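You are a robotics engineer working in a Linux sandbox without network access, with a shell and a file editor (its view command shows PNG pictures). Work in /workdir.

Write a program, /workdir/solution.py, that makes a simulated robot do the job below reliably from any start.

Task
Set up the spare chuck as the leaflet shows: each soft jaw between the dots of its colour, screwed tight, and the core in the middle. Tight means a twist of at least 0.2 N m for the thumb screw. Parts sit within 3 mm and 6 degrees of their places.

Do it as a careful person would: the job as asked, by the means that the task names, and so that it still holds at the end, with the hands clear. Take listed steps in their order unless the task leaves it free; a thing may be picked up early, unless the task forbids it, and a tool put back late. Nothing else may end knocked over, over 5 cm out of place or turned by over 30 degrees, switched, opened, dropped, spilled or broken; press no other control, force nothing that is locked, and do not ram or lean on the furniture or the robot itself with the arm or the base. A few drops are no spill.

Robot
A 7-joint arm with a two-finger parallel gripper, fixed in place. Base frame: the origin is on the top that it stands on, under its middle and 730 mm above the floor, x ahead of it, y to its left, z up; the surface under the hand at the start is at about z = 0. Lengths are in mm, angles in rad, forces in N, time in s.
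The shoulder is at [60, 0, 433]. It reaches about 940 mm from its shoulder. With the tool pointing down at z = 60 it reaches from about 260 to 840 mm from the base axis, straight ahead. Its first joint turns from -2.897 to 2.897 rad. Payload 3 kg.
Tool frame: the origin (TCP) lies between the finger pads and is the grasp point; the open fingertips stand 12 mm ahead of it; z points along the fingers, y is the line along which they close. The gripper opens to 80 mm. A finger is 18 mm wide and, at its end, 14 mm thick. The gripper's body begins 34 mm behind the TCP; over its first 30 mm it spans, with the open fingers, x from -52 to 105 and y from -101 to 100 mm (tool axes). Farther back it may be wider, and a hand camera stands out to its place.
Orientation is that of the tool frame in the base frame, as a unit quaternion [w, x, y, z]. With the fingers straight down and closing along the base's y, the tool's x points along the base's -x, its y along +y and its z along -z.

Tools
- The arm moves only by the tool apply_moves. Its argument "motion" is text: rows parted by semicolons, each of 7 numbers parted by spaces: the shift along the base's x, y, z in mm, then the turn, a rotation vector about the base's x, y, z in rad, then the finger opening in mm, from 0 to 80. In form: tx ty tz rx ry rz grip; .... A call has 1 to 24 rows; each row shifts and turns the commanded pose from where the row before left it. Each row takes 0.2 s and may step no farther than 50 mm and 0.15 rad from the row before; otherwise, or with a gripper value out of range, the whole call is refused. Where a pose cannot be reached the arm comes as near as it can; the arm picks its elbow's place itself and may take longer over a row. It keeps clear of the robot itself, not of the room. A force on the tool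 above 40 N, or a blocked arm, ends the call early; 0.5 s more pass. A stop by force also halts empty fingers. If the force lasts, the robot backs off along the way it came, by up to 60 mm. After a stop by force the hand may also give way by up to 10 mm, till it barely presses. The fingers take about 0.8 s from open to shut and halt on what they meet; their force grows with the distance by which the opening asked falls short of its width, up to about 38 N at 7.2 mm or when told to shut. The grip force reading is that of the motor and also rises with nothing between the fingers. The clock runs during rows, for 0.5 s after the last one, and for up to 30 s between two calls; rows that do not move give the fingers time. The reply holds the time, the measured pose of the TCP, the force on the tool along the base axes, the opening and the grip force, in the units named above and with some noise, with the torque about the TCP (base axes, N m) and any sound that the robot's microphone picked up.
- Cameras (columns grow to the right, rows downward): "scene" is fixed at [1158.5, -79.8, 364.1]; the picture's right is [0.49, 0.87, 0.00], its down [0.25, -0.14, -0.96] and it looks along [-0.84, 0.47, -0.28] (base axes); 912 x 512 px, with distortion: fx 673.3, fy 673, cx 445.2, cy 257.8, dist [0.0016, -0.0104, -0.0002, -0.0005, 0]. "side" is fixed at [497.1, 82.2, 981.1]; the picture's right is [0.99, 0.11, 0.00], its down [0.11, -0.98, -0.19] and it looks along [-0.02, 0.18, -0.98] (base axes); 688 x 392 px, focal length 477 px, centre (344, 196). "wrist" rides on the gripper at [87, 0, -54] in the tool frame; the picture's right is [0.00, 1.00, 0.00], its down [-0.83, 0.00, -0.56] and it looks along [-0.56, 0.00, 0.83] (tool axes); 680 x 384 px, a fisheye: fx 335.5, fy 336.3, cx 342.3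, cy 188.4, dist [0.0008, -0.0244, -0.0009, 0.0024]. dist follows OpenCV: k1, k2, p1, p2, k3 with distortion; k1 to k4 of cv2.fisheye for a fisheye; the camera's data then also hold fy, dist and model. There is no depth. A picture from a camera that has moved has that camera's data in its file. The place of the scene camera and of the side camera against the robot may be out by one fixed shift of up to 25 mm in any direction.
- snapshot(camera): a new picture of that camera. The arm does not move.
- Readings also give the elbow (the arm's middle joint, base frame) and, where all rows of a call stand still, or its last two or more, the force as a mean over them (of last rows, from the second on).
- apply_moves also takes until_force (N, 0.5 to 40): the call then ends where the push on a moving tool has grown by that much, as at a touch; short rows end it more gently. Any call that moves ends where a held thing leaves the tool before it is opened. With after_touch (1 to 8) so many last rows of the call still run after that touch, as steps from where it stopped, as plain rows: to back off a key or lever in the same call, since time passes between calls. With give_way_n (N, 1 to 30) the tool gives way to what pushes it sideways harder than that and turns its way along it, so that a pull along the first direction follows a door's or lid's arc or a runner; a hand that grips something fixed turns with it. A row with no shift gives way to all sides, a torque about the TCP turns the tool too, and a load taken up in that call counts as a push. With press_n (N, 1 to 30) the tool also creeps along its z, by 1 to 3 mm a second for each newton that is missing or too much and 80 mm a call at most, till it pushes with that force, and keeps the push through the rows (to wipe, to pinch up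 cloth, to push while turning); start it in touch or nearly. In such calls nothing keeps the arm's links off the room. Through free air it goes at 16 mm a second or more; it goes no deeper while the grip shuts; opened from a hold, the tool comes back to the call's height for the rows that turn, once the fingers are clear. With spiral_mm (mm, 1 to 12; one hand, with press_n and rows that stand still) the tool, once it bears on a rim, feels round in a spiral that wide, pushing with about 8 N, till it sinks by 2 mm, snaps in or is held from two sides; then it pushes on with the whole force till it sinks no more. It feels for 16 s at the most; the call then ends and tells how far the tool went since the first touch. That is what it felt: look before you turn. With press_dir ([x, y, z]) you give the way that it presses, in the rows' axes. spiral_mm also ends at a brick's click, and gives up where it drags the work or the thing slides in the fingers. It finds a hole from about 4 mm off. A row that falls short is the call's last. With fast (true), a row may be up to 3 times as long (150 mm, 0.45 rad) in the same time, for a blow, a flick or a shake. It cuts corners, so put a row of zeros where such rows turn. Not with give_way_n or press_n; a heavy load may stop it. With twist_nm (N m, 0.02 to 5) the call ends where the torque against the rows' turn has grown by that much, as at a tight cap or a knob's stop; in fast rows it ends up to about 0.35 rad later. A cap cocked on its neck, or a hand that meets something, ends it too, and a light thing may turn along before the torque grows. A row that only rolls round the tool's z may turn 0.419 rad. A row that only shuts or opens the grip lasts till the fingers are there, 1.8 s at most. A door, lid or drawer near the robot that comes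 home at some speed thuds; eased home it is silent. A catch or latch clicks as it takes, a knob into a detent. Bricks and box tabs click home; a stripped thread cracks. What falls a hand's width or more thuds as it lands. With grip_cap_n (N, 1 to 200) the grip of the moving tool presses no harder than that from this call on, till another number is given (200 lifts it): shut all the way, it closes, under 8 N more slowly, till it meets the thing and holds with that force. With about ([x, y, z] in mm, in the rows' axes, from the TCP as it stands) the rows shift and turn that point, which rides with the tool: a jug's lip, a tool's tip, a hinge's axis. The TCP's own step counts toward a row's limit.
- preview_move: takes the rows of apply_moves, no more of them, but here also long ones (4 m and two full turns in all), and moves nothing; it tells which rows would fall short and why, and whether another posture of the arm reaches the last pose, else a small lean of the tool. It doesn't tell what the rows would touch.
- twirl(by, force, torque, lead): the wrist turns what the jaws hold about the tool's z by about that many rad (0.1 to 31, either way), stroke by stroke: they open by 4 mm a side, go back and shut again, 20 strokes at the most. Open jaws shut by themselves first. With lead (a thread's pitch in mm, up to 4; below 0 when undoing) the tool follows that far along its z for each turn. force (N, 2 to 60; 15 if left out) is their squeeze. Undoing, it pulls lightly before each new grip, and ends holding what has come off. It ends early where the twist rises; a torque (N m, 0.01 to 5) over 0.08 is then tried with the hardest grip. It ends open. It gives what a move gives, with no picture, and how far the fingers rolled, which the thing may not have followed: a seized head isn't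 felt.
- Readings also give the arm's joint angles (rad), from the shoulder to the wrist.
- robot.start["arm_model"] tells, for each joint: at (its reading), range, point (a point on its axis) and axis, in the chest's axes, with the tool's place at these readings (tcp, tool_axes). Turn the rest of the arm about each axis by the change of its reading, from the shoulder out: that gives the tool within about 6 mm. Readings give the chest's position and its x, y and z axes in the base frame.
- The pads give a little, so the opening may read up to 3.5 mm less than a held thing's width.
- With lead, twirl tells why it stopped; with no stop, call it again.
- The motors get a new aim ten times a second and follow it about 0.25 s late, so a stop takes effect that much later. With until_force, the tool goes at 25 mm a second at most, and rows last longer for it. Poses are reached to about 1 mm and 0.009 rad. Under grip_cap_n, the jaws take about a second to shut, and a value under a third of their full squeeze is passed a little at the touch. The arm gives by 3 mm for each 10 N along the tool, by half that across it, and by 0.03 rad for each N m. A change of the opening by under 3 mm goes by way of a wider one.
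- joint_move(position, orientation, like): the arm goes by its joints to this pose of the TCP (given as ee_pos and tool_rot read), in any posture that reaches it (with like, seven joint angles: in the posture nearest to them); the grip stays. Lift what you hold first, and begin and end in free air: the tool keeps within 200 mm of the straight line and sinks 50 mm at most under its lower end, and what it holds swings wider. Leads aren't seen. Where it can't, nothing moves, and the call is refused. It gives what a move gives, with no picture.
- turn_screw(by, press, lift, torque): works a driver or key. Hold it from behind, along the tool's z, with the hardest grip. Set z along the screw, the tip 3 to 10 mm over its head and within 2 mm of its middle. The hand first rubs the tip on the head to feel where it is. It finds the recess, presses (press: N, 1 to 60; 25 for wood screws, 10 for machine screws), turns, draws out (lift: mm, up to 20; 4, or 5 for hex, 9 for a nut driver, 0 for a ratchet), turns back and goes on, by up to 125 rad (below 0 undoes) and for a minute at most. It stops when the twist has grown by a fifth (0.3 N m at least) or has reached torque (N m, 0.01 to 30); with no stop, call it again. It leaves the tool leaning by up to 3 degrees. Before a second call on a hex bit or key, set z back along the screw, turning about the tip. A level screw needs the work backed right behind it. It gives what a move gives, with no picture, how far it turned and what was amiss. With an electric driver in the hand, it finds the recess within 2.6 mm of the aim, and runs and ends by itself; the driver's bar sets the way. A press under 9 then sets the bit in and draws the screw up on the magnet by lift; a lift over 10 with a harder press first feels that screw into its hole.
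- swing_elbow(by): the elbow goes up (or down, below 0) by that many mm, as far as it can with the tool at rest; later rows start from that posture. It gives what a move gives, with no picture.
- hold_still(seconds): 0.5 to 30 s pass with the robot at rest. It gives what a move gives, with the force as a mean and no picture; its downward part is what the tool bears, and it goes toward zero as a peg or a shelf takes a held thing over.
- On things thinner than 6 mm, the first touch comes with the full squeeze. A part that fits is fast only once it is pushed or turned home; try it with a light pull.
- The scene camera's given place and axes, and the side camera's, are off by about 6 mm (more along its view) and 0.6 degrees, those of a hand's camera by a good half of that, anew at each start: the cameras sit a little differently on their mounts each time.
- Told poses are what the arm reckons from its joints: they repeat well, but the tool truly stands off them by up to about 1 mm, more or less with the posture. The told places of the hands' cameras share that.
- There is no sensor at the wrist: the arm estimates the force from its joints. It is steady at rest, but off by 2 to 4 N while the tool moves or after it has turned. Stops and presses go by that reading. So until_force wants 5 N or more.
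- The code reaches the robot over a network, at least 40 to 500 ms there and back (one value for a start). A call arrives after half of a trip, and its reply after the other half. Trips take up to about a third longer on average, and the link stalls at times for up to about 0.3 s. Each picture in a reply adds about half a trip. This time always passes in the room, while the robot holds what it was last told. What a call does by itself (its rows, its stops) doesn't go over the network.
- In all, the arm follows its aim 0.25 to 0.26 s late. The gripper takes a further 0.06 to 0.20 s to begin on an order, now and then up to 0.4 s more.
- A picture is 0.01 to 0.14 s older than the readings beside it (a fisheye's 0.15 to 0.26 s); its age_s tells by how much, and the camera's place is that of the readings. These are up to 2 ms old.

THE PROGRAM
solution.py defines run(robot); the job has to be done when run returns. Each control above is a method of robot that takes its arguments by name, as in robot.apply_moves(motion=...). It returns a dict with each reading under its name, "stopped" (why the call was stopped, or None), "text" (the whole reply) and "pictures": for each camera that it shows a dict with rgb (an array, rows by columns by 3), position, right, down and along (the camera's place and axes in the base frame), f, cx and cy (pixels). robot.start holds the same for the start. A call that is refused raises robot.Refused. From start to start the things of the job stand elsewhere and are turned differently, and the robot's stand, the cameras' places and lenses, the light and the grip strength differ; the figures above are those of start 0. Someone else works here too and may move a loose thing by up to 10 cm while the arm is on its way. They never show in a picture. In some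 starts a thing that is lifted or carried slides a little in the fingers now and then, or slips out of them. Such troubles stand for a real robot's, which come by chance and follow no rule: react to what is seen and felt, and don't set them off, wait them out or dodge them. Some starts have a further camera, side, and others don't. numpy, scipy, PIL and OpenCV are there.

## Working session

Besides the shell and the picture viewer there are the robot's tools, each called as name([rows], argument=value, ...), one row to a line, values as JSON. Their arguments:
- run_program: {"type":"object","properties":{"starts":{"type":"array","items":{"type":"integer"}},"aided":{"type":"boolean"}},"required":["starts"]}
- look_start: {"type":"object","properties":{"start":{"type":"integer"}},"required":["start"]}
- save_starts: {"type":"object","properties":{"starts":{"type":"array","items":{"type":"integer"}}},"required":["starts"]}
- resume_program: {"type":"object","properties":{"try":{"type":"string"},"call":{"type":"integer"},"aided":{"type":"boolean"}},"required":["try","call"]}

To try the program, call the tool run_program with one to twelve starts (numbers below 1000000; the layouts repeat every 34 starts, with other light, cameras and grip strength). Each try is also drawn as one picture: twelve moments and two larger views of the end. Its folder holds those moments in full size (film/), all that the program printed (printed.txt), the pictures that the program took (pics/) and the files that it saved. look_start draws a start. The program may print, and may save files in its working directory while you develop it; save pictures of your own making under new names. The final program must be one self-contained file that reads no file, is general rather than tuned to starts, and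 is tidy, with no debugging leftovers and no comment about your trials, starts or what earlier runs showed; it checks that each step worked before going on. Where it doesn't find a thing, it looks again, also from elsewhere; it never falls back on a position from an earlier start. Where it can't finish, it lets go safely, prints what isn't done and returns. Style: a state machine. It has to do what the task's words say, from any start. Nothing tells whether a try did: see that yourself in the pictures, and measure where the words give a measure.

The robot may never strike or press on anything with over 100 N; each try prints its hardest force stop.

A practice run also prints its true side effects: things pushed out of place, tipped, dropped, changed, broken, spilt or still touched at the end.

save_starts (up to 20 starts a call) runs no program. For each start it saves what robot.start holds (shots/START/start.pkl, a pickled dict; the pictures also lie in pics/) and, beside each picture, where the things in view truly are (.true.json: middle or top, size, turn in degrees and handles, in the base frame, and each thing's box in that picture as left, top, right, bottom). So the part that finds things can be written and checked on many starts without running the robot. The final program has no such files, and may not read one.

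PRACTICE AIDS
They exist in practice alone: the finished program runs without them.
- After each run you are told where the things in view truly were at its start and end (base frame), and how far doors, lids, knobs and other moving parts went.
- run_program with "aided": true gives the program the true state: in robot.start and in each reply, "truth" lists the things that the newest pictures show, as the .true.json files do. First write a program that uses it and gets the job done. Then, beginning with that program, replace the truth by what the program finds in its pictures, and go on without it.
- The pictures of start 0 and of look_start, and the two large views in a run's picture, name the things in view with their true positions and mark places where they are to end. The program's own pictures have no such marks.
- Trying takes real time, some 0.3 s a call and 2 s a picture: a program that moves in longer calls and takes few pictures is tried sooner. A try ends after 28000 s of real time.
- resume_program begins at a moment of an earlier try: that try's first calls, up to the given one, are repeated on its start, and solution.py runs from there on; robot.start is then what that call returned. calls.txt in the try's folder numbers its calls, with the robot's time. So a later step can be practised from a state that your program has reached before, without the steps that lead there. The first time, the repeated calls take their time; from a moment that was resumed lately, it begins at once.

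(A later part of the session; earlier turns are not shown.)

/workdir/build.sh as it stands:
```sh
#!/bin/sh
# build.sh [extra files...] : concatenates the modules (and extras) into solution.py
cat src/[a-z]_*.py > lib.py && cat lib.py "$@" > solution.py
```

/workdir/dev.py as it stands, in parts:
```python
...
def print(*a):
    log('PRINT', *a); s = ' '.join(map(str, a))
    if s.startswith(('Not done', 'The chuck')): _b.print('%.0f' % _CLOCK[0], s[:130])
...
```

```bash
cd /workdir; cat src/j_job.py
```

```text
# ---------------------------------------------------------------------------------------------
# The job
# ---------------------------------------------------------------------------------------------

SEARCH_AZIMUTHS = (0.3, -0.7, 1.2, -1.6, 2.1)
# Views of the chuck that calibrate the camera: turn from the chuck's azimuth, slant, distance, aim to the side.
CALIBRATION_VIEWS = ((0, 0.2, 280, 0), (-1.4, 0.6, 170, 70), (0, 0.6, 150, 0), (1.4, 0, 170, -90), (2.6, 0.4, 200, 90))
SURVEY_TARGETS = grid((-330, -110, 110, 330), (-90, 110), [20])
SEARCH_CELLS = grid(np.arange(-540, 541, 40), np.arange(-320, 321, 40), [22])
# Where a part is tried in turn, along and across the camera's view from where its seat is seen.
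TRIES = ((0, 0), (1.7, 0), (-1.7, 0), (3.4, 0), (-3.4, 0), (5.1, 0), (-5.1, 0), (0, 1.4), (0, -1.4))
THREAD_PITCH, TORQUE_NEEDED, TIGHTENING_TORQUE = 1.25, 0.2, 0.32
MOST_SETBACKS, MOST_SEARCH_VIEWS, MOST_PICKS = 30, 50, 40


class State(Enum):
    FIND_CHUCK = auto()
    SURVEY = auto()
    CHOOSE = auto()
    SEARCH = auto()
    APPROACH = auto()
    PICK = auto()
    DRAG = auto()
    INSERT = auto()
    SET_DOWN = auto()
    CHECK_SEAT = auto()
    TIGHTEN = auto()
    RECOVER = auto()
    TAKE_STOCK = auto()
    FINAL_CHECK = auto()
    PARK = auto()
    DONE = auto()


class Job:
    """The state machine: each state is the method of the same name and returns the next state."""

    def __init__(self, robot):
        self.arm, self.scene, self.calibration = Arm(robot), Scene(), Calibration()
        self.planner = TransferPlanner(self.arm, self.scene)
        self.transfer = None
        self.held = None            # the part in the hand, in the tool's frame
        self.trails = {}            # for each kind, where a part of it that is out of sight was last
        self.fresh = []             # parts seen from close by since the last pick
        self.tight = []             # seats whose screws are tight
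        self.setbacks = self.picks = 0
        self.detours = 0            # parts set down or dragged since one was last seated

    def run(self):
        state = State.FIND_CHUCK
        while state is not State.DONE:
            try:
                state = getattr(self, state.name.lower())()
            except Setback as setback:
                print(f"{state.name.lower()}: {setback}")
                state = State.DONE if state is State.PARK else self.after_setback(State.RECOVER)
        undone = [seat.name + " (not tight)" * seat.filled for seat in self.scene.seats if not self.is_done(seat)]
        print("Not done: " + ", ".join(undone) if undone else "The chuck is set up.")

    # ----- What the states share -----

    def after_setback(self, state, weight=1):
        """The state to go on with, unless too much has gone wrong. There are a few more tries to put a part down."""
        self.setbacks += weight
        return state if self.setbacks < MOST_SETBACKS + 4 * (self.held is not None) else State.PARK

    def after_detour(self):
        """See how a part has come to rest that was set down or dragged; the state to go on with."""
        place = self.transfer.goal.pose[:3, 3]
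        self.planner.shun(self.transfer)
        self.trails[self.transfer.part.kind] = [place]
        self.inspect(place, [])
        self.detours += 1
        return State.TAKE_STOCK if self.detours % 4 else State.SURVEY

    def is_done(self, seat):
        return seat.filled and (seat.kind is not SCREW or seat in self.tight)

    def current_step(self):
        return next((step for step in self.scene.steps if not all(map(self.is_done, step))), [])

    def riders(self):
        """Points that ride with the tool."""
        points = hand_points(self.arm.width)
        return points if self.held is None else np.r_[points, self.held.skin(8)]

    def travel(self, goal):
        for posture in self.planner.route(goal, self.riders()):
            self.arm.swing(posture)

    def snap(self):
        self.arm.call("hold_still", seconds=0.5)
        data = self.arm.robot.snapshot(camera="wrist")["pictures"]["wrist"]
        return Picture(data, self.calibration, hand_in_view(self.arm.tool, self.arm.width))

    def look(self, target, distance, **wishes):
        """A list with one picture of a target, or an empty one if the camera can't get to see it."""
        for posture in islice(self.planner.viewpoints(target, distance, self.riders(), **wishes), 4):
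            if self.planner.has_route(posture, self.riders()):
                self.travel(posture)
                return [self.snap()]
        return []

    def look_round(self, target, distance, count, avoid=()):
        """Pictures of a target from different sides, away from the places to avoid."""
        pictures = []
        for _ in range(count):
            pictures += self.look(target, distance, slant=0.45, avoid=[*avoid, *(picture.eye for picture in pictures)])
        return pictures

    def views(self, pictures, body):
        """Pictures as views of a body, with all else that may hide it."""
        others = [other for other in self.scene.obstacles(body) if not isinstance(other, Part)
                  or np.linalg.norm(other.position - body.position) > 9]
        if self.held is not None:
            others.append(replace(self.held, pose=self.arm.tool @ self.held.pose))
        return [View(picture, others, None if body is self.scene.chuck else body.position) for picture in pictures]

    def see_chuck(self, pictures):
        """Correct the chuck's pose from pictures of it, if they show enough of it."""
        views = self.views(pictures, self.scene.chuck)
        if sum(len(view.outline(self.scene.chuck).points) for view in views) < 100:
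            return
        chuck = fit_edges(self.scene.chuck, views, on_the_level(2, 0.02), (6, 3, 2))
        share = share_met(chuck, views)
        if share < 0.3:
            raise Setback("the chuck is not seen where it was")
        if share > 0.5:
            self.scene.chuck = chuck

    def see_seated(self, seat, pictures, raised=0.0):
        """The part in a seat as the pictures show it, or None if they don't show it there."""
        expected = self.scene.fitted(seat)
        expected.pose = shifted(expected.pose, raised * Z)
        views = self.views(pictures, expected)
        part = fit_edges(expected, views, np.diag([1, 1, 0.7, 0.01, 0.01, 0.03]))
        sighting = appraise(part, views)
        in_place = (np.linalg.norm(part.position - expected.position) < 2.7
                    and np.linalg.norm(turn_between(expected.pose, part.pose)) < 0.1)
        return sighting if in_place and sighting.quality > (0.55 if seat.kind is TENON else 0.45) else None

    def screw_height(self, seat, pictures):
        """How far a screw stands above its tight position, or None if it is not in its hole."""
        sightings = [self.see_seated(seat, pictures, raised) for raised in np.linspace(0, SCREW.thread + 2, 5)]
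        best = max(filter(None, sightings), key=lambda sighting: sighting.support, default=None)
        return best and best.part.position[2] - self.scene.fitted(seat).position[2]

    def is_filled(self, seat, pictures):
        return (self.screw_height if seat.kind is SCREW else self.see_seated)(seat, pictures) is not None

    def examine(self, seat):
        """Look at a seat from outside the chuck, then from the sides, till its part is seen in it; whether it is.

        A tenon block must be seen from two sides, as a tipped one can look right from one.
        """
        place = self.scene.fitted(seat)
        heading = np.arctan2(place.pose[1, 0], place.pose[0, 0]) + np.pi
        top = place.position * (1, 1, 0) + Z * (place.skin()[:, 2].max() + 8)
        seat.filled = True      # the hand keeps clear of what may be there
        pictures, needed = [], 2 if seat.kind is TENON else 1
        for side in (0, 1.6, -1.6, 0.8):
            pictures += self.look(top, 150, slant=0.6, heading=heading + side)
            self.see_chuck(pictures[-1:])
            if len(pictures) >= needed and self.is_filled(seat, pictures[-needed:]):
                return True
        seat.filled = False
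        self.trails[seat.kind] = [place.position] + self.trails.get(seat.kind, [])
        return False

    def review(self, count):
        """Look round the chuck, and closer at each seat of the steps so far that is not as it is thought to be.

        The earlier steps are left out while a fallen part may be hiding them.
        """
        scene = self.scene
        pictures = self.look_round(scene.chuck.position + 130 * Z, 145, count)
        if not pictures:
            raise Setback("the camera cannot be brought to the chuck")
        self.see_chuck(pictures)
        littered = self.missing_kinds() or any(part.foot[2] > RACK_TOP for part in scene.loose)
        for seat in scene.seats:
            due = seat.filled and not littered or seat in self.current_step()
            if due and not scene.covers(seat) and self.is_filled(seat, pictures) != seat.filled:
                self.examine(seat)
        self.tight = [seat for seat in self.tight if seat.filled]

    def note(self, sightings):
        """Enter sightings among the loose parts, in place of what they overlap."""
        for sighting in sightings:
            part = sighting.part
            self.scene.loose = [other for other in self.scene.loose if other.distance(part.position) > 5] + [part]

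    def forget(self, part):
        self.scene.loose.remove(part)
        self.trails[part.kind] = [part.position]

    def wanted_kinds(self):
        return [kind for kind in KINDS if self.scene.open_seats(kind)]

    def missing_kinds(self):
        """The kinds of the step in hand of which too few loose parts are known."""
        return [kind for kind in KINDS if any(seat.kind is kind for seat in self.current_step())
                and sum(part.kind is kind for part in self.scene.loose) < len(self.scene.open_seats(kind))]

    def next_parts(self):
        """The known parts for the step in hand. Few seats suit those that lie, and screws off the rack may topple."""
        kinds = [seat.kind for seat in self.current_step() if not seat.filled]
        return sorted((part for part in self.scene.loose if part.kind in kinds),
                      key=lambda part: (part not in self.fresh, not part.lies, self.planner.lift_for(part)))

    def inspect(self, point, avoid):
        """Look closely round a point and enter the parts there; they are returned."""
        pictures = self.look_round(point, 190, 2, avoid)
        known = [part for part in self.scene.loose if np.linalg.norm(part.position - point) > 40]
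        sightings = find_parts(pictures, self.wanted_kinds(), self.scene, lost=self.missing_kinds(),
                               near=(point, 130), least=0.54, known=known)
        self.note(sightings)
        self.fresh += [sighting.part for sighting in sightings]
        avoid += [picture.eye for picture in pictures]
        for sighting in sightings:
            if sighting.part.shape is JAW_SHAPE and sighting.part.lies:
                self.tell_faces(sighting.part)
        return [sighting.part for sighting in sightings]

    def tell_faces(self, jaw):
        """Look at the two faces of a lying jaw that have holes in them, to see which way round it lies."""
        heading = np.arctan2(jaw.pose[1, 2], jaw.pose[0, 2])
        pictures = [picture for side in (0, np.pi)
                    for picture in self.look(jaw.position, 140, slant=0.8, heading=heading + side, without=jaw)]
        if pictures:
            views = self.views(pictures, jaw)
            jaw.pose = max(look_alikes(jaw, views), key=lambda twin: appraise(twin, views).support).pose

    def lies_otherwise(self, jaw, picture):
        """Whether a close picture shows a jaw another way round or up than was thought; it is then entered anew."""
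        others = [other for other in self.scene.loose if other is not jaw]
        support = appraise(jaw, self.views([picture], jaw)).support
        sightings = find_parts([picture], [jaw.kind], self.scene, lost=[jaw.kind],
                               near=(jaw.position, 15), least=0.7, known=others)
        better = [sighting for sighting in sightings if sighting.support > support + 0.5
                  and np.linalg.norm(turn_between(sighting.part.pose, jaw.pose)) > 0.5]
        self.note(better)
        return bool(better)

    def reach_in(self):
        """Bring the fingers down to the part."""
        arm, part, tool = self.arm, self.transfer.part, self.transfer.grasp.tool
        self.picks, self.fresh = self.picks + 1, []
        self.forget(part)
        arm.settle(drawn_back(tool, 32))
        arm.slide(tool, pace=5, until_force=8)
        if arm.stopped and np.linalg.norm(arm.position - tool[:3, 3]) > 2.5:
            raise Setback(f"the hand met something on its way to the {part.kind.name}")

    def check_grip(self):
        if not self.transfer.grasp.fits(self.arm.width):
            raise Setback(f"the fingers are {self.arm.width:.0f} mm apart, not on the {self.transfer.part.kind.name}")

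    def see_in_hand(self, picture):
        """Correct the pose of the part in the hand. If it has slid, its way to the goal is planned anew."""
        self.check_grip()
        tool, grasp = self.arm.tool, self.transfer.grasp
        part = find_in_hand(replace(self.held, pose=tool @ self.held.pose), picture, tool)
        held = np.linalg.inv(tool) @ part.pose
        self.held = replace(part, pose=held)
        if np.linalg.norm(np.r_[held[:3, 3] - grasp.held[:3, 3], 45 * turn_between(grasp.held, held)]) > 4:
            print(f"the {part.kind.name} has slid in the fingers")
            grasp.tool, grasp.held, grasp.slid = grasp.tool @ grasp.held @ np.linalg.inv(held), held, True
            transfer = self.planner.aimed(self.transfer, self.planner.goals_like(self.transfer.goal, part.kind))
            if transfer is None:
                raise Setback(f"the {part.kind.name} cannot be put in its place as it is held")
            self.transfer = transfer
            self.travel(transfer.hover)

    def pull_to(self, goal):
        """Draw the part in the hand straight to a pose. If it catches, ease off and try again, then give it up."""
        for _ in range(3):
            self.arm.slide(goal, pace=6, until_force=20)
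            if not self.arm.stopped:
                return
            if "force" not in self.arm.stopped:
                raise Setback(f"lifting was stopped: {self.arm.stopped}")
        self.held = None
        raise Setback(f"the {self.transfer.part.kind.name} does not come free")

    def sinks_in(self, home):
        """Lower the part in the hand till it bears, feeling for its seat if need be; whether it is in.

        A part that has slid may hang higher or lower than it looks, so it is felt in too; but the core has room to
        spare. A screw is not rubbed round the rim, as it would tilt in the fingers.
        """
< truncated lines 292-312 >
...le; whether it took the tightening torque."""
        self.arm.set_opening(0)
        self.arm.rows(np.r_[0, 0, 0, -0.04 * Z], 14, twist_nm=TIGHTENING_TORQUE + 0.03)
        return "torque grew" in self.arm.stopped

    def twirls_home(self):
        """Give the screw between the fingers some turns; whether it took the tightening torque."""
        self.arm.call("twirl", by=18, force=15, torque=TIGHTENING_TORQUE, lead=THREAD_PITCH)
        slipped_at = re.search(r"too hard.* ([\d.]+) N m", self.arm.stopped)
        return "torque asked" in self.arm.stopped or bool(slipped_at) and float(slipped_at[1]) > TORQUE_NEEDED + 0.06

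    def let_go(self):
        """Open the fingers a little and draw them back."""
        self.arm.set_opening(self.transfer.grasp.release)
        self.held = None
        self.arm.slide(drawn_back(self.arm.tool, 20), pace=8)
        self.arm.slide(drawn_back(self.arm.tool, 45))

    def withdraw(self):
        """Open the fingers, draw them back from what is near, and raise the hand."""
        arm = self.arm
        arm.set_opening(max(arm.width + RELEASE, 30))
        if self.scene.clearance(outward(arm.tool, self.riders())) < 25:
            arm.slide(drawn_back(arm.tool, 60), pace=10, until_force=15)
        arm.slide(shifted(arm.tool, max(230 - arm.position[2], 0) * Z))

    # ----- The states -----

    def find_chuck(self):
        for azimuth in SEARCH_AZIMUTHS:
            heading = turn(Z, azimuth)
            tool = pose(heading @ (370, 0, 450) + (60, 0, 0), tool_rotation(azimuth, 0.3))
            self.travel(self.arm.kinematics.solve(tool[None])[0][0])
            frame, score = find_dots(self.snap(), heading @ (450, 0, 0), 600)
            if score > 4:
                break
        else:
            raise Setback("the chuck is not in sight")
        self.scene.chuck, self.scene.board = Body(CHUCK, frame), Body(BOARD, frame)
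        azimuth, pictures, chucks = np.arctan2(frame[1, 3], frame[0, 3]), [], []
        for swing, slant, distance, side in CALIBRATION_VIEWS:
            target = self.scene.chuck.position + turn(Z, azimuth + swing) @ (0, side, 63)
            for picture in self.look(target, distance, slant=slant, heading=azimuth + swing):
                frame, score = find_dots(picture, self.scene.chuck.position, 130)
                if score > 3.5:
                    self.scene.chuck, self.scene.board = Body(CHUCK, frame), Body(BOARD, frame)
                    pictures.append(picture)
                    chucks.append(self.scene.chuck)
        if len(pictures) < 3:
            raise Setback("too few pictures show the chuck")
        chuck = calibrate(pictures, chucks, self.calibration)
        if share_met(chuck, [View(picture) for picture in pictures]) < 0.55:
            raise Setback("the pictures of the chuck disagree")
        self.scene.chuck, self.scene.board = chuck, Body(BOARD, chuck.pose)
        self.calibration.done = True
        return State.SURVEY

    def survey(self):
        targets, pictures = list(outward(self.scene.board.pose, SURVEY_TARGETS)), []
        while targets:
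            nearest = np.argmin(np.linalg.norm(np.array(targets) - self.arm.position, axis=1))
            pictures += self.look(targets.pop(nearest), 290)
        self.scene.loose = []
        sightings = find_parts(pictures, self.wanted_kinds(), self.scene, least=0.52)
        for kind in KINDS:
            alike = sorted((sighting for sighting in sightings if sighting.part.kind is kind),
                           key=lambda sighting: -sighting.quality)
            self.note(alike[:len(self.scene.open_seats(kind))])
        return State.CHOOSE

    def choose(self):
        """Plan the next transfer for the step in hand."""
        step, parts = self.current_step(), self.next_parts()
        self.scene.loose = [part for part in self.scene.loose if self.scene.open_seats(part.kind)]
        if not step:
            return State.FINAL_CHECK
        if any(seat.filled and not self.is_done(seat) for seat in step):
            return State.TIGHTEN
        if self.picks >= MOST_PICKS:
            return State.PARK
        for transfer in self.planner.transfers(parts):
            if self.planner.has_route(transfer.approach, self.riders()):
                self.transfer = transfer
                return State.APPROACH
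        for part in parts:
            print(f"choose: no way to take the {part.kind.name} as it was seen")
            self.forget(part)
        return self.after_setback(State.SEARCH, 3 * bool(parts))

    def search(self):
        """Look for a missing part of the step in hand: where one was last, then wherever has been seen least."""
        scene, kinds = self.scene, self.missing_kinds()
        if not kinds:
            return State.CHOOSE
        cells = outward(scene.board.pose, SEARCH_CELLS)
        cells[:, 2] += 70 * (scene.chuck.distance(cells) < 5)
        cells = cells[(scene.clearance(cells[:, None]) > 4) & (cells[:, 0] > -60)]
        seen = 0.006 * np.maximum(SHEET.distance(inward(scene.board.pose, cells * (1, 1, 0))), 0)
        trail = [point for kind in kinds for point in self.trails.get(kind, [])]
        if trail:
            seen += np.min([np.linalg.norm((cells - point)[:, :2], axis=1) for point in trail], 0) / 400
        eyes, close_eyes, inspected = [], [], []
        for _ in range(MOST_SEARCH_VIEWS):
            cell = seen.argmin()
            seen += 0.5 * (np.linalg.norm(cells - cells[cell], axis=1) < 50)
            for picture in self.look(cells[cell], 240, avoid=eyes):
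                eyes.append(picture.eye)
                shown = View(picture, scene.obstacles()).shows(cells)
                seen += shown * ramp(np.linalg.norm(cells - picture.eye, axis=1), 340, 240)
                clues = find_parts([picture], self.wanted_kinds(), scene, kinds, least=0.45, known=scene.loose)
                for clue in sorted(clues, key=lambda clue: -clue.quality):
                    point = clue.part.showy_point
                    if clue.part.kind in kinds and sum(np.linalg.norm(point - other) < 25 for other in inspected) < 2:
                        inspected.append(point)
                        if any(part.kind in kinds for part in self.inspect(point, close_eyes)):
                            return State.CHOOSE
        if not eyes:
            raise Setback("the camera cannot be brought over the bench")
        print(f"search: no {kinds[0].name} is to be found")
        return State.CHOOSE if self.next_parts() else State.PARK

    def approach(self):
        """Go in front of the part and take a last look at it and at what is round it."""
        transfer, arm = self.transfer, self.arm
        arm.set_opening(transfer.grasp.opening)
        self.travel(transfer.approach)
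        picture, part = self.snap(), transfer.part
        views = self.views([picture], part)
        hidden = len(views[0].outline(part).points) < 0.6 * len(View(picture).outline(part).points)
        if not (hidden and part in self.fresh):
            seen = fit_edges(part, views, on_the_level(3, 0.1), (8, 4, 2.5, 2))
            if hidden or appraise(seen, views).quality < (0.4 if part.kind is TENON else 0.55):
                print(f"approach: the {part.kind.name} is not seen where it was")
                self.forget(part)
                return self.after_setback(State.SEARCH)
            transfer.grasp.tool = seen.pose @ np.linalg.inv(part.pose) @ transfer.grasp.tool
            part.pose = seen.pose
        kinds = [kind for kind in self.wanted_kinds() if kind is not TENON]     # one picture is too little for those
        self.note(find_parts([picture], kinds, self.scene, near=(part.position, 130), least=0.62,
                             known=self.scene.loose))
        path = np.array(self.planner.pick_path(transfer.grasp.tool, transfer.lift))
        postures = arm.kinematics.solve(path, np.tile(arm.angles, (len(path), 1)))[0]
        if (self.planner.room_along(path, postures, transfer.grasp.opening, part) < 0.5
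                or part.shape is JAW_SHAPE and self.lies_otherwise(part, picture)):
            self.fresh.append(part)
            return self.after_setback(State.CHOOSE)
        return State.DRAG if transfer.is_drag else State.PICK

    def pick(self):
        transfer, arm, tool = self.transfer, self.arm, self.transfer.grasp.tool
        self.reach_in()
        held = transfer.grasp.held.copy()
        held[[0, 2], 3] = inward(arm.tool, transfer.part.position)[[0, 2]]
        arm.set_opening(0)
        self.check_grip()
        self.held = replace(transfer.part, pose=held)
        for goal in (shifted(tool, transfer.lift * Z), drawn_back(shifted(tool, transfer.lift * Z), 50)):
            self.pull_to(goal)
        self.check_grip()
        return State.INSERT if transfer.goal.seat else State.SET_DOWN

    def drag(self):
        """Draw a part away from what keeps the fingers from it, with their tips on its top."""
        arm, part = self.arm, self.transfer.part
        self.reach_in()
        arm.slide(shifted(arm.tool, -(ABOVE_TOUCH + 6) * Z), pace=2, until_force=5)
        if not arm.stopped:
            raise Setback(f"the fingers do not feel the {part.kind.name}")
        arm.slide(shifted(arm.tool, self.transfer.goal.pose[:3, 3] - part.position), pace=4,
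                  press_n=3.5, press_dir=[0, 0, -1])
        arm.slide(shifted(arm.tool, 20 * Z), pace=8)
        arm.slide(drawn_back(arm.tool, 50), until_force=15)
        return self.after_detour()

    def insert(self):
        """Bring the part over its seat, look at both, and lower it in."""
        arm, kind, seat = self.arm, self.held.kind, self.transfer.goal.seat
        self.travel(self.transfer.hover)
        for along, across in TRIES if kind is SCREW else TRIES[:3]:
            picture, hover = self.snap(), arm.tool
            self.see_chuck([picture])
            offset = self.offset_of_mouth(seat, picture) + along * np.cross(Z, hover[:3, 1]) + across * hover[:3, 1]
            self.see_in_hand(picture)
            if kind is TENON and self.transfer.grasp.slid:
                raise Setback("the tenon block is held by too little to be pushed in")
            home = self.scene.chuck.pose @ self.transfer.goal.place @ np.linalg.inv(self.held.pose)
            arm.slide(shifted(home, offset + (kind.entry + 10) * Z), pace=5, until_force=10)
            arm.settle(shifted(home, offset + (kind.entry + 5) * Z))
            inside = self.sinks_in(home)
            self.check_grip()
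            if inside:
                self.let_go()
                return State.CHECK_SEAT
            print(f"insert: the {seat.name} does not go in")
            arm.slide(shifted(arm.tool, (home[2, 3] + kind.entry + 6 - arm.position[2]) * Z), pace=8)
            arm.slide(shifted(home, (kind.entry + HOVER) * Z), pace=12)
        raise Setback(f"the {seat.name} did not go in")

    def set_down(self):
        self.travel(self.transfer.hover)
        self.check_grip()
        if not self.transfer.grasp.play:
            self.see_in_hand(self.snap())
        tool = self.transfer.goal.pose @ np.linalg.inv(self.held.pose)
        self.arm.slide(shifted(tool, 15 * Z), pace=12)
        self.arm.slide(shifted(tool, -2 * Z), pace=3, until_force=5)
        self.let_go()
        return self.after_detour()

    def check_seat(self):
        seat = self.transfer.goal.seat
        self.trails[seat.kind] = []
        if not self.examine(seat):
            raise Setback(f"the {seat.name} is not seen in its place")
        print(f"{seat.name}: in place")
        self.planner.mishaps, self.detours = [], 0
        return State.CHOOSE

    def tighten(self):
        arm = self.arm
        seat = next(seat for seat in self.current_step() if seat.filled and not self.is_done(seat))
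        arm.set_opening(38)
        head = self.scene.fitted(seat).position + (24 + SCREW.thread) * Z
        tools = pose(head, tool_rotation(np.arange(24) * np.pi / 12, 0))
        choice = self.planner.cheapest([[tool, drawn_back(tool, 60)] for tool in tools], np.zeros(24), 38, None)
        if choice is None:
            raise Setback(f"the {seat.name} is out of reach")
        self.travel(choice[2])
        above, felt = drawn_back(tools[choice[1]], 60), False
        for _ in range(9):
            pictures = [self.snap()]
            self.see_chuck(pictures)
            height = self.screw_height(seat, pictures)
            if height is None:
                raise Setback(f"the {seat.name} is not seen in its hole")
            if felt and height < 2.6:
                print(f"{seat.name}: tight")
                self.tight.append(seat)
                return State.CHOOSE
            tool = pose(self.scene.fitted(seat).position + (24 + max(height, 3.5)) * Z, above[:3, :3])
            arm.settle(shifted(tool, 20 * Z))
            arm.slide(tool, pace=5, until_force=8)
            if arm.stopped:
                raise Setback(f"the hand met something on its way to the {seat.name}")
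            felt = height < 3 and self.resists_turning() or self.twirls_home()
            arm.set_opening(38)
            arm.slide(shifted(arm.tool, 20 * Z), pace=10)
            arm.slide(shifted(arm.tool, (above[2, 3] - arm.position[2]) * Z))
            arm.swing(choice[2])
        raise Setback(f"the {seat.name} does not get tight")

    def recover(self):
        """Get the hand free, and put down what it still holds."""
        arm = self.arm
        if self.transfer:
            self.planner.shun(self.transfer)
        if self.held is not None and self.transfer.grasp.fits(arm.width):
            arm.slide(shifted(arm.tool, 30 * Z), pace=8, until_force=15)
            transfer = self.planner.put_back(self.transfer)
            if transfer:
                self.transfer = transfer
                return State.SET_DOWN
        if self.held is not None:
            self.trails[self.held.kind] = list(np.linspace(self.transfer.part.position, arm.position, 5))
            self.held = None
        self.withdraw()
        return State.TAKE_STOCK if self.calibration.done else State.FIND_CHUCK

    def take_stock(self):
        """Find the chuck anew and see which seats are filled."""
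        for picture in self.look(self.scene.chuck.position + 80 * Z, 280):
            views = self.views([picture], self.scene.chuck)
            guesses = self.scene.chuck, Body(CHUCK, find_dots(picture, self.scene.chuck.position, 150)[0])
            chucks = [fit_edges(guess, views, on_the_level(3, 0.03), (6, 3, 2)) for guess in guesses]
            chuck = max(chucks, key=lambda chuck: share_met(chuck, views))
            if share_met(chuck, views) > 0.45:
                self.scene.move_chuck(chuck)
        self.review(2)
        return State.SEARCH

    def final_check(self):
        self.review(3)
        return State.CHOOSE if self.current_step() else State.PARK

    def park(self):
        self.withdraw()
        return State.DONE


def run(robot):
    Job(robot).run()
```

```bash
cd /workdir; cat src/c_arm.py; sed -n 300,345p runs/033_start228/calls.txt; cat dev.py; ls; cat NOTES* notes* 2>/dev/null | head -80
```

```text
# ---------------------------------------------------------------------------------------------
# The arm and its hand
# ---------------------------------------------------------------------------------------------

CAMERA_PLACE = np.array([86.6, 0.0, -53.2])
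CAMERA_SLANT = np.radians(34.2)
PAD_CORNERS = np.array([[-9, 0, 12], [9, 0, 12], [9, 0, -8], [-9, 0, -8]], float)
FINGERTIPS = 12         # ahead of the TCP
LINK_RADIUS = 62
PALM = Box((-32, 32), (-102, 102), (-105, -34))
HAND_BODY = Shape(PALM, Box((-52, -32), (-17, 17), (-80, -37)), Box((32, 108), (-22, 22), (-82, -39)),
                  Barrel((-250, -105), 48))


@lru_cache(maxsize=None)
def fingers(opening):
    """The fingers in the tool frame, for an opening in whole mm."""
    sections = ((9, (0, 14.5), (-8, 12)), (10, (5, 23), (-18, -6)), (11, (10, 32), (-34, -16)))
    return Shape(*[Box((-x, x), side * (opening / 2 + np.array(y)), z) for side in (-1, 1) for x, y, z in sections])


def hand_points(opening, fine=False):
    front = HAND_BODY.surface(7)[HAND_BODY.surface(7)[:, 2] > -50] if fine else np.zeros((0, 3))
    return np.concatenate([fingers(round(opening)).surface(4 if fine else 9), HAND_BODY.surface(24), front])


def hand_in_view(tool, opening):
    return [Body(fingers(round(opening)), tool), Body(Shape(PALM), tool)]


def tool_rotation(heading, pitch):
    """Fingers down and the camera facing along the heading; a pitch above 0 raises the camera."""
    return turn(Z, heading) @ np.diag([-1.0, 1.0, -1.0]) @ turn(Y, pitch)


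def tilt_of(tool):
    return np.arccos(np.clip(-tool[..., 2, 2], -1, 1))


class Kinematics:
    """Forward and inverse kinematics for many postures at a time."""

    def __init__(self, start):
        model, chest = start["arm_model"], np.array(start["chest position"])
        self.zero = np.array(model["at"])
        self.low, self.high = np.array(model["range"]).T
        self.points, self.axes = chest + model["point"], unit(np.array(model["axis"]))
        self.tool = pose(chest + model["tcp"], Rotation.from_matrix(np.transpose(model["tool_axes"])).as_matrix())
        self.shoulder = self.points[0]

    def forward(self, angles):
        """The tool's poses, and a point and the direction of each joint's axis."""
        turns = turn(self.axes, angles - self.zero)
        steps = pose(self.points - (turns @ self.points[:, :, None])[..., 0], turns)
        chain = [steps[:, 0]]
        for joint in range(1, 7):
            chain.append(chain[-1] @ steps[:, joint])
        chain = np.stack(chain, 1)
        points = (chain[..., :3, :3] @ self.points[:, :, None])[..., 0] + chain[..., :3, 3]
        return chain[:, -1] @ self.tool, points, (chain[..., :3, :3] @ self.axes[:, :, None])[..., 0]

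    def seed(self, tools):
        wrist = tools[:, :3, 3] - 200 * tools[:, :3, 2] - self.shoulder
        azimuth, reach = np.arctan2(wrist[:, 1], wrist[:, 0]), np.hypot(wrist[:, 0], wrist[:, 1])
        roll = azimuth - np.arctan2(-tools[:, 0, 1], tools[:, 1, 1])
        middle = (self.low[6] + self.high[6]) / 2
        zero = np.zeros(len(tools))
        return np.c_[azimuth, np.interp(reach, (250, 750), (-0.1, 1.0)), zero,
                     np.interp(reach, (250, 750), (2.8, 1.2)), zero, zero + 0.8,
                     (roll - middle + np.pi) % (2 * np.pi) - np.pi + middle]

    def solve(self, tools, seeds=None):
        """Postures with the elbow up and the joints off their stops, and whether each reaches its pose."""
        angles = np.clip(self.seed(tools) if seeds is None else seeds, self.low, self.high)
        for remaining in range(30, -1, -1):
            reached, points, axes = self.forward(angles)
            error = np.c_[(tools[:, :3, 3] - reached[:, :3, 3]) / 300, turn_between(reached, tools)]
            if not remaining:
                return angles, np.linalg.norm(error, axis=1) < 0.004
            columns = np.concatenate([np.cross(axes, reached[:, None, :3, 3] - points) / 300, axes], 2)
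            jacobian = np.swapaxes(columns, 1, 2)
            wish = np.maximum(self.low + 0.3 - angles, 0) - np.maximum(angles - self.high + 0.3, 0)
            wish -= angles * (0, 0, 0.4, 0, 0.03, 0, 0)
            wish *= remaining > 4
            rest = error[..., None] - jacobian @ wish[..., None]
            step = wish + (columns @ np.linalg.solve(jacobian @ columns + 0.002 * np.eye(6), rest))[..., 0]
            step /= np.maximum(np.abs(step).max(1, keepdims=True) / 0.4, 1)
            angles = np.clip(angles + step, self.low, self.high)

    def slack(self, angles):
        """How far postures are from a joint's stop and from the stretched arm; the elbow may fold nearly shut."""
        stops = np.minimum(angles - self.low, self.high + (0, 0, 0, 0.07, 0, 0, 0) - angles).min(-1)
        return np.minimum(stops, angles[..., 3] - 0.55)

    def links(self, angles):
        """Centres of balls of LINK_RADIUS that cover the forearm and the wrist."""
        points = self.forward(angles)[1]
        share = np.linspace(0, 1, 5)[:, None]
        return points[:, None, 3] * (1 - share) + points[:, None, 5] * share


300 688.8 s snapshot
301 691.5 s apply_moves
302 692.7 s apply_moves
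303 696.4 s apply_moves
304 697.6 s apply_moves
305 699.0 s apply_moves
306 700.1 s apply_moves
307 704.1 s joint_move
308 705.4 s hold_still
309 705.7 s snapshot
310 707.2 s apply_moves
311 708.6 s joint_move
312 709.9 s hold_still
313 710.2 s snapshot
314 711.7 s apply_moves
315 712.7 s apply_moves
316 713.7 s apply_moves
317 715.3 s apply_moves
318 777.1 s twirl
319 778.1 s apply_moves
320 779.5 s apply_moves
321 780.8 s apply_moves
322 783.3 s joint_move
323 784.6 s hold_still
324 784.8 s snapshot
325 786.6 s apply_moves
326 787.6 s apply_moves
327 788.6 s apply_moves
328 790.2 s apply_moves
329 853.4 s twirl
330 854.5 s apply_moves
331 855.9 s apply_moves
332 857.1 s apply_moves
333 859.7 s joint_move
334 860.9 s hold_still
335 861.2 s snapshot
336 863.0 s apply_moves
337 864.0 s apply_moves
338 865.0 s apply_moves
339 866.8 s apply_moves
340 868.2 s apply_moves
341 872.8 s apply_moves
342 874.0 s apply_moves
343 875.4 s apply_moves
344 876.6 s apply_moves
345 878.1 s joint_move


# ---- development logging (never part of the final file)
import pickle, time as _time, builtins as _b
np.set_printoptions(precision=2, suppress=True, linewidth=220)
_LOG = open('log.txt', 'w'); _META = []; _CLOCK = [0.0]
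def log(*a): _b.print('%.0f' % _CLOCK[0], *a, file=_LOG, flush=True)
def print(*a):
    log('PRINT', *a); s = ' '.join(map(str, a))
    if s.startswith(('Not done', 'The chuck')): _b.print('%.0f' % _CLOCK[0], s[:130])
_call = Arm.call
def _logged(self, control, **k):
    o = _call(self, control, **k); _CLOCK[0] = o['time']
    if control != 'hold_still':
        log('   ', control, {a: b for a, b in k.items() if a not in ('motion', 'position', 'orientation', 'like')} or '', self.position, 'F', self.force, 'Tz', self.torque[2], 'w', self.width, self.angles if control in ('joint_move', 'twirl') else '', o.get('heard') or '', (self.stopped or '')[:110])
    return o
Arm.call = _logged
def _snap(self):
    self.arm.call('hold_still', seconds=0.5)
    o = self.arm.robot.snapshot(camera='wrist'); d = o['pictures']['wrist']
    _META.append(dict(tag=self._state, tool=self.arm.tool, width=self.arm.width, truth=o.get('truth'), cam={k: v for k, v in d.items() if k != 'rgb'},
        mount=self.calibration.mount, grey=self.calibration.grey, chuck=self.scene.chuck and self.scene.chuck.pose, board=self.scene.board and self.scene.board.pose,
        filled=[s.filled for s in self.scene.seats], loose=[(p.kind.name, p.pose) for p in self.scene.loose], time=_CLOCK[0],
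        held=self.held and (self.held.kind.name, self.held.pose), part=self.transfer and (self.transfer.part.kind.name, self.transfer.part.pose),
        seat=self.transfer and self.transfer.goal.seat and self.transfer.goal.seat.name))
    pickle.dump(_META, open('meta.pkl', 'wb')); log('    snap', len(_META) - 1)
    for t in o.get('truth') or []:
        if 'size' in t and self.held is not None and np.linalg.norm(np.array(t['centre']) - self.arm.position) < 45:
            log('    TRUE in hand', t['name'], inward(self.arm.tool, np.array(t['centre'])), 'tilt', t['tilt'])
    return Picture(d, self.calibration, hand_in_view(self.arm.tool, self.arm.width))
Job.snap = _snap
def _wrap(name, after=None):
    f = getattr(Job, name)
    def g(self, *a, **k):
        if after is None: self._state = name; log('STATE', name)
        before = (self.held and self.held.pose, self.scene.chuck); t0 = _time.process_time()
        r = f(self, *a, **k)
        if after: after(self, r, before, *a)
        elif name == 'choose' and r is State.APPROACH:
            t = self.transfer; log('  plan', t.part.kind.name, t.part.position, 'up %.2f' % t.part.pose[2, 2], 'pitch %.0f' % np.degrees(np.arcsin(t.grasp.tool[2, 0])), 'place %.0f' % np.degrees(tilt_of(t.goal.pose @ np.linalg.inv(t.grasp.held))), t.goal.seat and t.goal.seat.name, 'rise', t.goal.rise, 'open %.0f' % t.grasp.opening, '$%.1f' % t.price, 'cpu %.1f' % (_time.process_time() - t0))
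        return r
    setattr(Job, name, g)
for _s in State:
    if _s is not State.DONE: _wrap(_s.name.lower())
_wrap('see_in_hand', lambda j, r, b, *a: log('  in hand', b[0][:3, 3], '->', j.held.position, 'turn', np.degrees(turn_between(b[0], j.held.pose))))
_wrap('see_chuck', lambda j, r, b, *a: a[0] and log('  chuck', j.scene.chuck.position, 'moved', j.scene.chuck.position - b[1].position, np.degrees(turn_between(b[1].pose, j.scene.chuck.pose))[2].round(2), 'met %.2f' % share_met(j.scene.chuck, j.views(a[0], j.scene.chuck))))
_wrap('see_seated', lambda j, r, b, *a: log('  seated', a[0].name, a[2:], r and ('q%.2f s%.0f' % (r.quality, r.support), inward(j.scene.fitted(a[0]).pose, r.part.position))))
_wrap('note', lambda j, r, b, *a: a[0] and log('  note', '; '.join('%s %s up%.1f q%.2f' % (s.part.kind.name[:5], s.part.position.round(), s.part.pose[2, 2], s.quality) for s in a[0])))
build.sh
c210.pkl
cal0.npy
chk.py
collect.py
cr.py
data.py
dev.py
dragtest.py
dragx.py
drop.py
e1.py
ed.py
ev.sh
exlib.py
final_v1.py
final_v2.py
geo.py
inhand.pkl
lib.py
log.txt
meas.py
mont.py
ns.py
o1.txt
o2.txt
pics
pr.sh
prof.py
rows.npy
rp.py
runs
shots
solution.py
src
src_v18
src_v20
src_v21
src_v22
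src_v23
src_v24
src_v25
start0
t1.py
t10.py
t11.py
t12.py
t13.py
t14.py
t15.py
t16.py
t17.py
t18.py
t19.py
t2.py
t20.py
t21.py
t22.py
t23.py
t24.py
t25.py
t26.py
t27.py
t28.py
t29.py
t3.py
t30.py
t31.py
t32.py
t33.py
t34.py
t35.py
t36.py
t37.py
t38.py
t39.py
t4.py
t40.py
t41.py
t42.py
t43.py
t44.py
t45.py
t46.py
t47.py
t48.py
t49.py
t5.py
t50.py
t51.py
t52.py
t53.py
t54.py
t6.py
t7.py
t8.py
t9.py
tab.py
ten_a.pkl
ten_b.pkl
ten_c.pkl
ten_d.pkl
tools_truth.py
unused.py
viz.py
x1.py
x2.py
```

```bash
cd /workdir; sed -n 288,318p src/j_job.py; cat src/g_motion.py | sed -n 1,95p; cat > probe.py <<'EOF'
import numpy as np
def show(tag, o):
    print(tag, 'pos', o['ee_pos'], 'F', o['force'], 'T', o['torque'], 'w', o['width'], 'j7', o['joint angles'][6], '|', o.get('stopped'), '|', o.get('heard'))
    for t in o.get('truth') or []:
        if 'screw' in t['name']: print('     ', t)
def run(robot):
    show('start', robot.start); print(robot.start['text'][:700])
    o = robot.hold_still(seconds=1); show('rest', o)
    for k in range(6):
        o = robot.apply_moves(motion='0 0 0 0 0 -0.04 0;0 0 0 0 0 -0.04 0', twist_nm=0.35); show('step', o)
        if o['stopped']: break
    o = robot.apply_moves(motion='0 0 0 0 0 0 38'); show('open', o)
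    o = robot.twirl(by=18, force=15, torque=0.32, lead=1.25); show('twirl', o); print(o['text'][:700])
    o = robot.apply_moves(motion='0 0 0 0 0 0 38;0 0 30 0 0 0 38;0 0 30 0 0 0 38')
    o = robot.snapshot(camera='wrist')
    for t in o.get('truth') or []:
        if 'screw' in t['name']: print('     ', t)
EOF
cp probe.py solution.py
```

```text
        A part that has slid may hang higher or lower than it looks, so it is felt in too; but the core has room to
        spare. A screw is not rubbed round the rim, as it would tilt in the fingers.
        """
        arm, kind, rise, slid = self.arm, self.held.kind, self.transfer.goal.rise, self.transfer.grasp.slid
        arm.slide(shifted(home, ((rise or -2) - 5 * slid) * Z), pace=2.5, until_force=6)
        high = arm.position[2] - home[2, 3] > rise + 2
        if kind is not SCREW and (high or slid and kind is not CORE):
            arm.rows(np.zeros(6), 5, press_n=8, press_dir=[0, 0, -1], spiral_mm=3.5)
            if "sank" not in arm.stopped:
                return False
        return -4 - 4 * slid < arm.position[2] - home[2, 3] < min(rise + 3.5 + 2 * slid, kind.entry - 3)

    def offset_of_mouth(self, seat, picture):
        """How far the hole that a screw must enter lies beside its thread; the jaw has some play."""
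        if seat.kind is SCREW:
            jaw = self.scene.steps[2][self.scene.steps[3].index(seat)]
            sighting = self.see_seated(jaw, [picture])
            if sighting:
                offset = outward(sighting.part.pose, JAW_HOLE) - outward(self.scene.fitted(jaw).pose, JAW_HOLE)
                return offset[0] * (1, 1, 0)
        return np.zeros(3)

    def resists_turning(self):
        """Grip the screw between the fingers and turn it a little; whether it took the tightening torque."""
        self.arm.set_opening(0)
        self.arm.rows(np.r_[0, 0, 0, -0.04 * Z], 14, twist_nm=TIGHTENING_TORQUE + 0.03)
        return "torque grew" in self.arm.stopped

    def twirls_home(self):
        """Give the screw between the fingers some turns; whether it took the tightening torque."""
# ---------------------------------------------------------------------------------------------
# Moving
# ---------------------------------------------------------------------------------------------

class Setback(Exception):
    """A step did not go as planned; the job takes stock and tries again."""


class Arm:
    """The robot's controls and its last readings."""

    def __init__(self, robot):
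        self.robot, self.kinematics = robot, Kinematics(robot.start)
        self.opening = 80.0     # the opening asked for; 0 while gripping
        self.note(robot.start)

    def note(self, reply):
        self.tool = pose(reply["ee_pos"], Rotation.from_quat(np.roll(reply["tool_rot"], -1)).as_matrix())
        self.angles, self.width = np.array(reply["joint angles"]), reply["width"]
        self.force, self.torque = np.array(reply["force"]), np.array(reply["torque"])
        self.stopped = reply["stopped"] or ""
        return reply

    def call(self, control, **arguments):
        try:
            return self.note(getattr(self.robot, control)(**arguments))
        except self.robot.Refused as refusal:
            raise Setback(f"{control} was refused: {refusal}") from refusal

    @property
    def position(self):
        return self.tool[:3, 3]

    def rows(self, step, count, **options):
        row = " ".join(f"{value:.5f}" for value in (*step, self.opening))
        return self.call("apply_moves", motion=";".join([row] * count), **options)

    def slide(self, goal, pace=40.0, **options):
        """Go straight to a pose near by, pace mm to a row."""
        step = np.r_[goal[:3, 3] - self.position, turn_between(self.tool, goal)]
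        count = int(max(np.linalg.norm(step[:3]) / pace, np.linalg.norm(step[3:]) / 0.12)) + 1
        return self.rows(step / min(count, 24), min(count, 24), **options)

    def settle(self, goal):
        """Go to a pose near by and take out what the arm falls short by."""
        for _ in range(3):
            self.slide(goal, pace=20)
            if self.stopped or np.linalg.norm(goal[:3, 3] - self.position) < 0.6:
                return

    def set_opening(self, opening, **options):
        self.opening = float(np.clip(opening, 0, 80))
        return self.rows(np.zeros(6), 1, **options)

    def swing(self, angles, halvings=3):
        """Go to a posture by the joints. A leg that strays from the straight line, or is refused, is halved."""
        tools = self.kinematics.forward(np.linspace(self.angles, angles, 5))[0]
        places = tools[:, :3, 3]
        bulge = np.linalg.norm(places - np.linspace(places[0], places[-1], 5), axis=1).max()
        direct = bulge < 150 and min(places[0, 2], places[-1, 2]) - places[:, 2].min() < 35
        if not (direct and self.jumps(tools[-1], angles)):
            if halvings and np.abs(angles - self.angles).max() > 0.2:
                for posture in ((self.angles + angles) / 2, angles):
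                    self.swing(posture, halvings - 1)
            else:
                self.slide(tools[-1])
        if self.stopped:
            raise Setback(f"a move was stopped: {self.stopped}")

    def jumps(self, tool, angles):
        """Ask for one move by the joints; whether it was accepted."""
        orientation = np.roll(Rotation.from_matrix(tool[:3, :3]).as_quat(), 1).tolist()
        try:
            self.call("joint_move", position=tool[:3, 3].tolist(), orientation=orientation, like=angles.tolist())
        except Setback:
            return False
        return True


class Planner:
    """Chooses postures and routes that keep clear of the scene."""

    def __init__(self, arm, scene):
        self.arm, self.scene, self.kinematics = arm, scene, arm.kinematics

    def clearance(self, tools, angles, points, without=None):
        """Room around the arm's links and around points that ride with the tool."""
        return np.minimum(self.scene.clearance(outward(tools, points), without),
                          self.scene.clearance(self.kinematics.links(angles), without, LINK_RADIUS))

    def effort(self, start, goal):
        return np.abs(goal - start).max(-1)

    def route(self, goal, points):
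        """Postures that lead to a goal, as low as the things on the bench allow."""
```

resume_program(try="033_start228", call=341, aided=true)

```text
start 228: the program ran to its end; ended at 965 s after 11 calls; force stops 0; side effects: none; picture: runs/034_start228/film.png
truly, at the start (base frame, mm): depth stop middle [240.0, -243.0, 28.0], turned 141.0 degrees; tenon block middle [678.0, 283.0, 19.0], turned -93.0 degrees; red soft jaw middle [646.0, 153.0, 20.0], turned -45.0 degrees; tenon block middle [718.0, 117.0, 19.0], turned -175.0 degrees; yellow soft jaw middle [754.0, 263.0, 20.0], turned 161.0 degrees; tenon block middle [478.0, 276.0, 11.0], turned 168.0 degrees; blue soft jaw middle [597.0, 84.0, 20.0], turned -59.0 degrees; round mould core middle [304.0, -219.0, 35.0], turned -135.0 degrees; thumb screw middle [290.0, -64.0, 33.0], turned -135.0 degrees; thumb screw middle [244.0, -110.0, 33.0], turned -135.0 degrees; thumb screw middle [198.0, -156.0, 33.0], turned -135.0 degrees; spare chuck middle [438.0, 28.0, 35.0], turned -135.0 degrees; chuck kit board middle [460.0, 7.0, 21.0], turned -135.0 degrees; chuck leaflet middle [671.0, -175.0, 133.0], turned -135.0 degrees
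truly, at the end (base frame, mm): depth stop middle [438.0, 28.0, 52.0], turned 155.0 degrees; tenon block middle [464.0, 2.0, 63.0], turned -135.0 degrees; red soft jaw middle [472.0, -7.0, 74.0], turned -45.0 degrees; tenon block middle [448.0, 63.0, 63.0], turned -15.0 degrees; yellow soft jaw middle [451.0, 75.0, 74.0], turned 75.0 degrees; blue soft jaw middle [391.0, 15.0, 74.0], turned -165.0 degrees; round mould core middle [304.0, -219.0, 35.0], turned -135.0 degrees; thumb screw middle [454.0, 87.0, 77.0], turned -145.0 degrees; thumb screw middle [379.0, 13.0, 77.0], turned 145.0 degrees; thumb screw middle [198.0, -156.0, 33.0], turned -135.0 degrees; spare chuck middle [438.0, 28.0, 35.0], turned -135.0 degrees; chuck kit board middle [460.0, 7.0, 21.0], turned -135.0 degrees; chuck leaflet middle [671.0, -175.0, 133.0], turned -135.0 degrees
.0, -0.05] w 24.4 j7 1.838 | None | None
      {'name': 'thumb screw', 'centre': [454.0, 87.0, 78.0], 'size': [25.0, 25.0, 48.0], 'yaw': 59.0, 'tilt': 0, 'foot_top_z': [54.0, 102.0]}
      {'name': 'thumb screw', 'centre': [379.0, 13.0, 77.0], 'size': [25.0, 25.0, 48.0], 'yaw': 145.0, 'tilt': 0, 'foot_top_z': [53.0, 101.0]}
      {'name': 'thumb screw', 'centre': [198.0, -156.0, 33.0], 'size': [25.0, 25.0, 48.0], 'yaw': -135.0, 'tilt': 0, 'foot_top_z': [9.0, 57.0]}
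open pos [454.6, 87.2, 103.2] F [0.2, 0.6, -1.5] T [-0.04, -0.16, -0.09] w 38.5 j7 1.838 | None | None
      {'name': 'thumb screw', 'centre': [454.0, 87.0, 78.0], 'size': [25.0, 25.0, 48.0], 'yaw': 59.0, 'tilt': 0, 'foot_top_z': [54.0, 102.0]}
      {'name': 'thumb screw', 'centre': [379.0, 13.0, 77.0], 'size': [25.0, 25.0, 48.0], 'yaw': 145.0, 'tilt': 0, 'foot_top_z': [53.0, 101.0]}
      {'name': 'thumb screw', 'centre': [198.0, -156.0, 33.0], 'size': [25.0, 25.0, 48.0], 'yaw': -135.0, 'tilt': 0, 'foot_top_z': [9.0, 57.0]}
twirl pos [455.0, 87.0, 102.7] F [-1.3, -0.7, -1.0] T [-0.1, -0.05, -0.07] w 38.5 j7 -0.276 | the twist at the wrist rose to the torque asked for | None
      {'name': 'thumb screw', 'centre': [454.0, 87.0, 77.0], 'size': [25.0, 25.0, 48.0], 'yaw': -145.0, 'tilt': 0, 'foot_top_z': [53.0, 101.0]}
      {'name': 'thumb screw', 'centre': [379.0, 13.0, 77.0], 'size': [25.0, 25.0, 48.0], 'yaw': 145.0, 'tilt': 0, 'foot_top_z': [53.0, 101.0]}
      {'name': 'thumb screw', 'centre': [198.0, -156.0, 33.0], 'size': [25.0, 25.0, 48.0], 'yaw': -135.0, 'tilt': 0, 'foot_top_z': [9.0, 57.0]}
time: 963.0
ee_pos: [455.0, 87.0, 102.7]
tool_rot: [0.004, -0.303, 0.953, 0.0]
force: [-1.3, -0.7, -1.0]
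mean force: [-0.94, -0.71, -1.2]
torque: [-0.1, -0.05, -0.07]
width: 38.5
grasp_force: 0.1
joint angles: [0.148, 0.429, 0.03, 2.642, -0.164, 0.065, -0.276]
elbow: [264.1, 33.1, 686.0]
chest position: [-0.1, 0.1, 432.9]
chest axes: [[1.0, 0.0, 0.0], [0.0, 1.0, 0.0], [0.0, 0.0, 1.0]]
fingers rolled: 10.367
strokes: 9
stopped: the twist at the wrist rose to the torque asked for
      {'name': 'thumb screw', 'centre': [454.0, 87.0, 77.0], 'size': [25.0, 25.0, 48.0], 'yaw': -145.0, 'tilt': 0, 'foot_top_z': [53.0, 101.0]}
      {'name': 'thumb screw', 'centre': [379.0, 13.0, 77.0], 'size': [25.0, 25.0, 48.0], 'yaw': 145.0, 'tilt': 0, 'foot_top_z': [53.0, 101.0]}
      {'name': 'thumb screw', 'centre': [198.0, -156.0, 33.0], 'size': [25.0, 25.0, 48.0], 'yaw': -135.0, 'tilt': 0, 'foot_top_z': [9.0, 57.0]}
```

```bash
cd /workdir; ./build.sh; md5sum solution.py final_v2.py
```

```text
5bed940b28b4256cd364dd000822f946  solution.py
5bed940b28b4256cd364dd000822f946  final_v2.py
```

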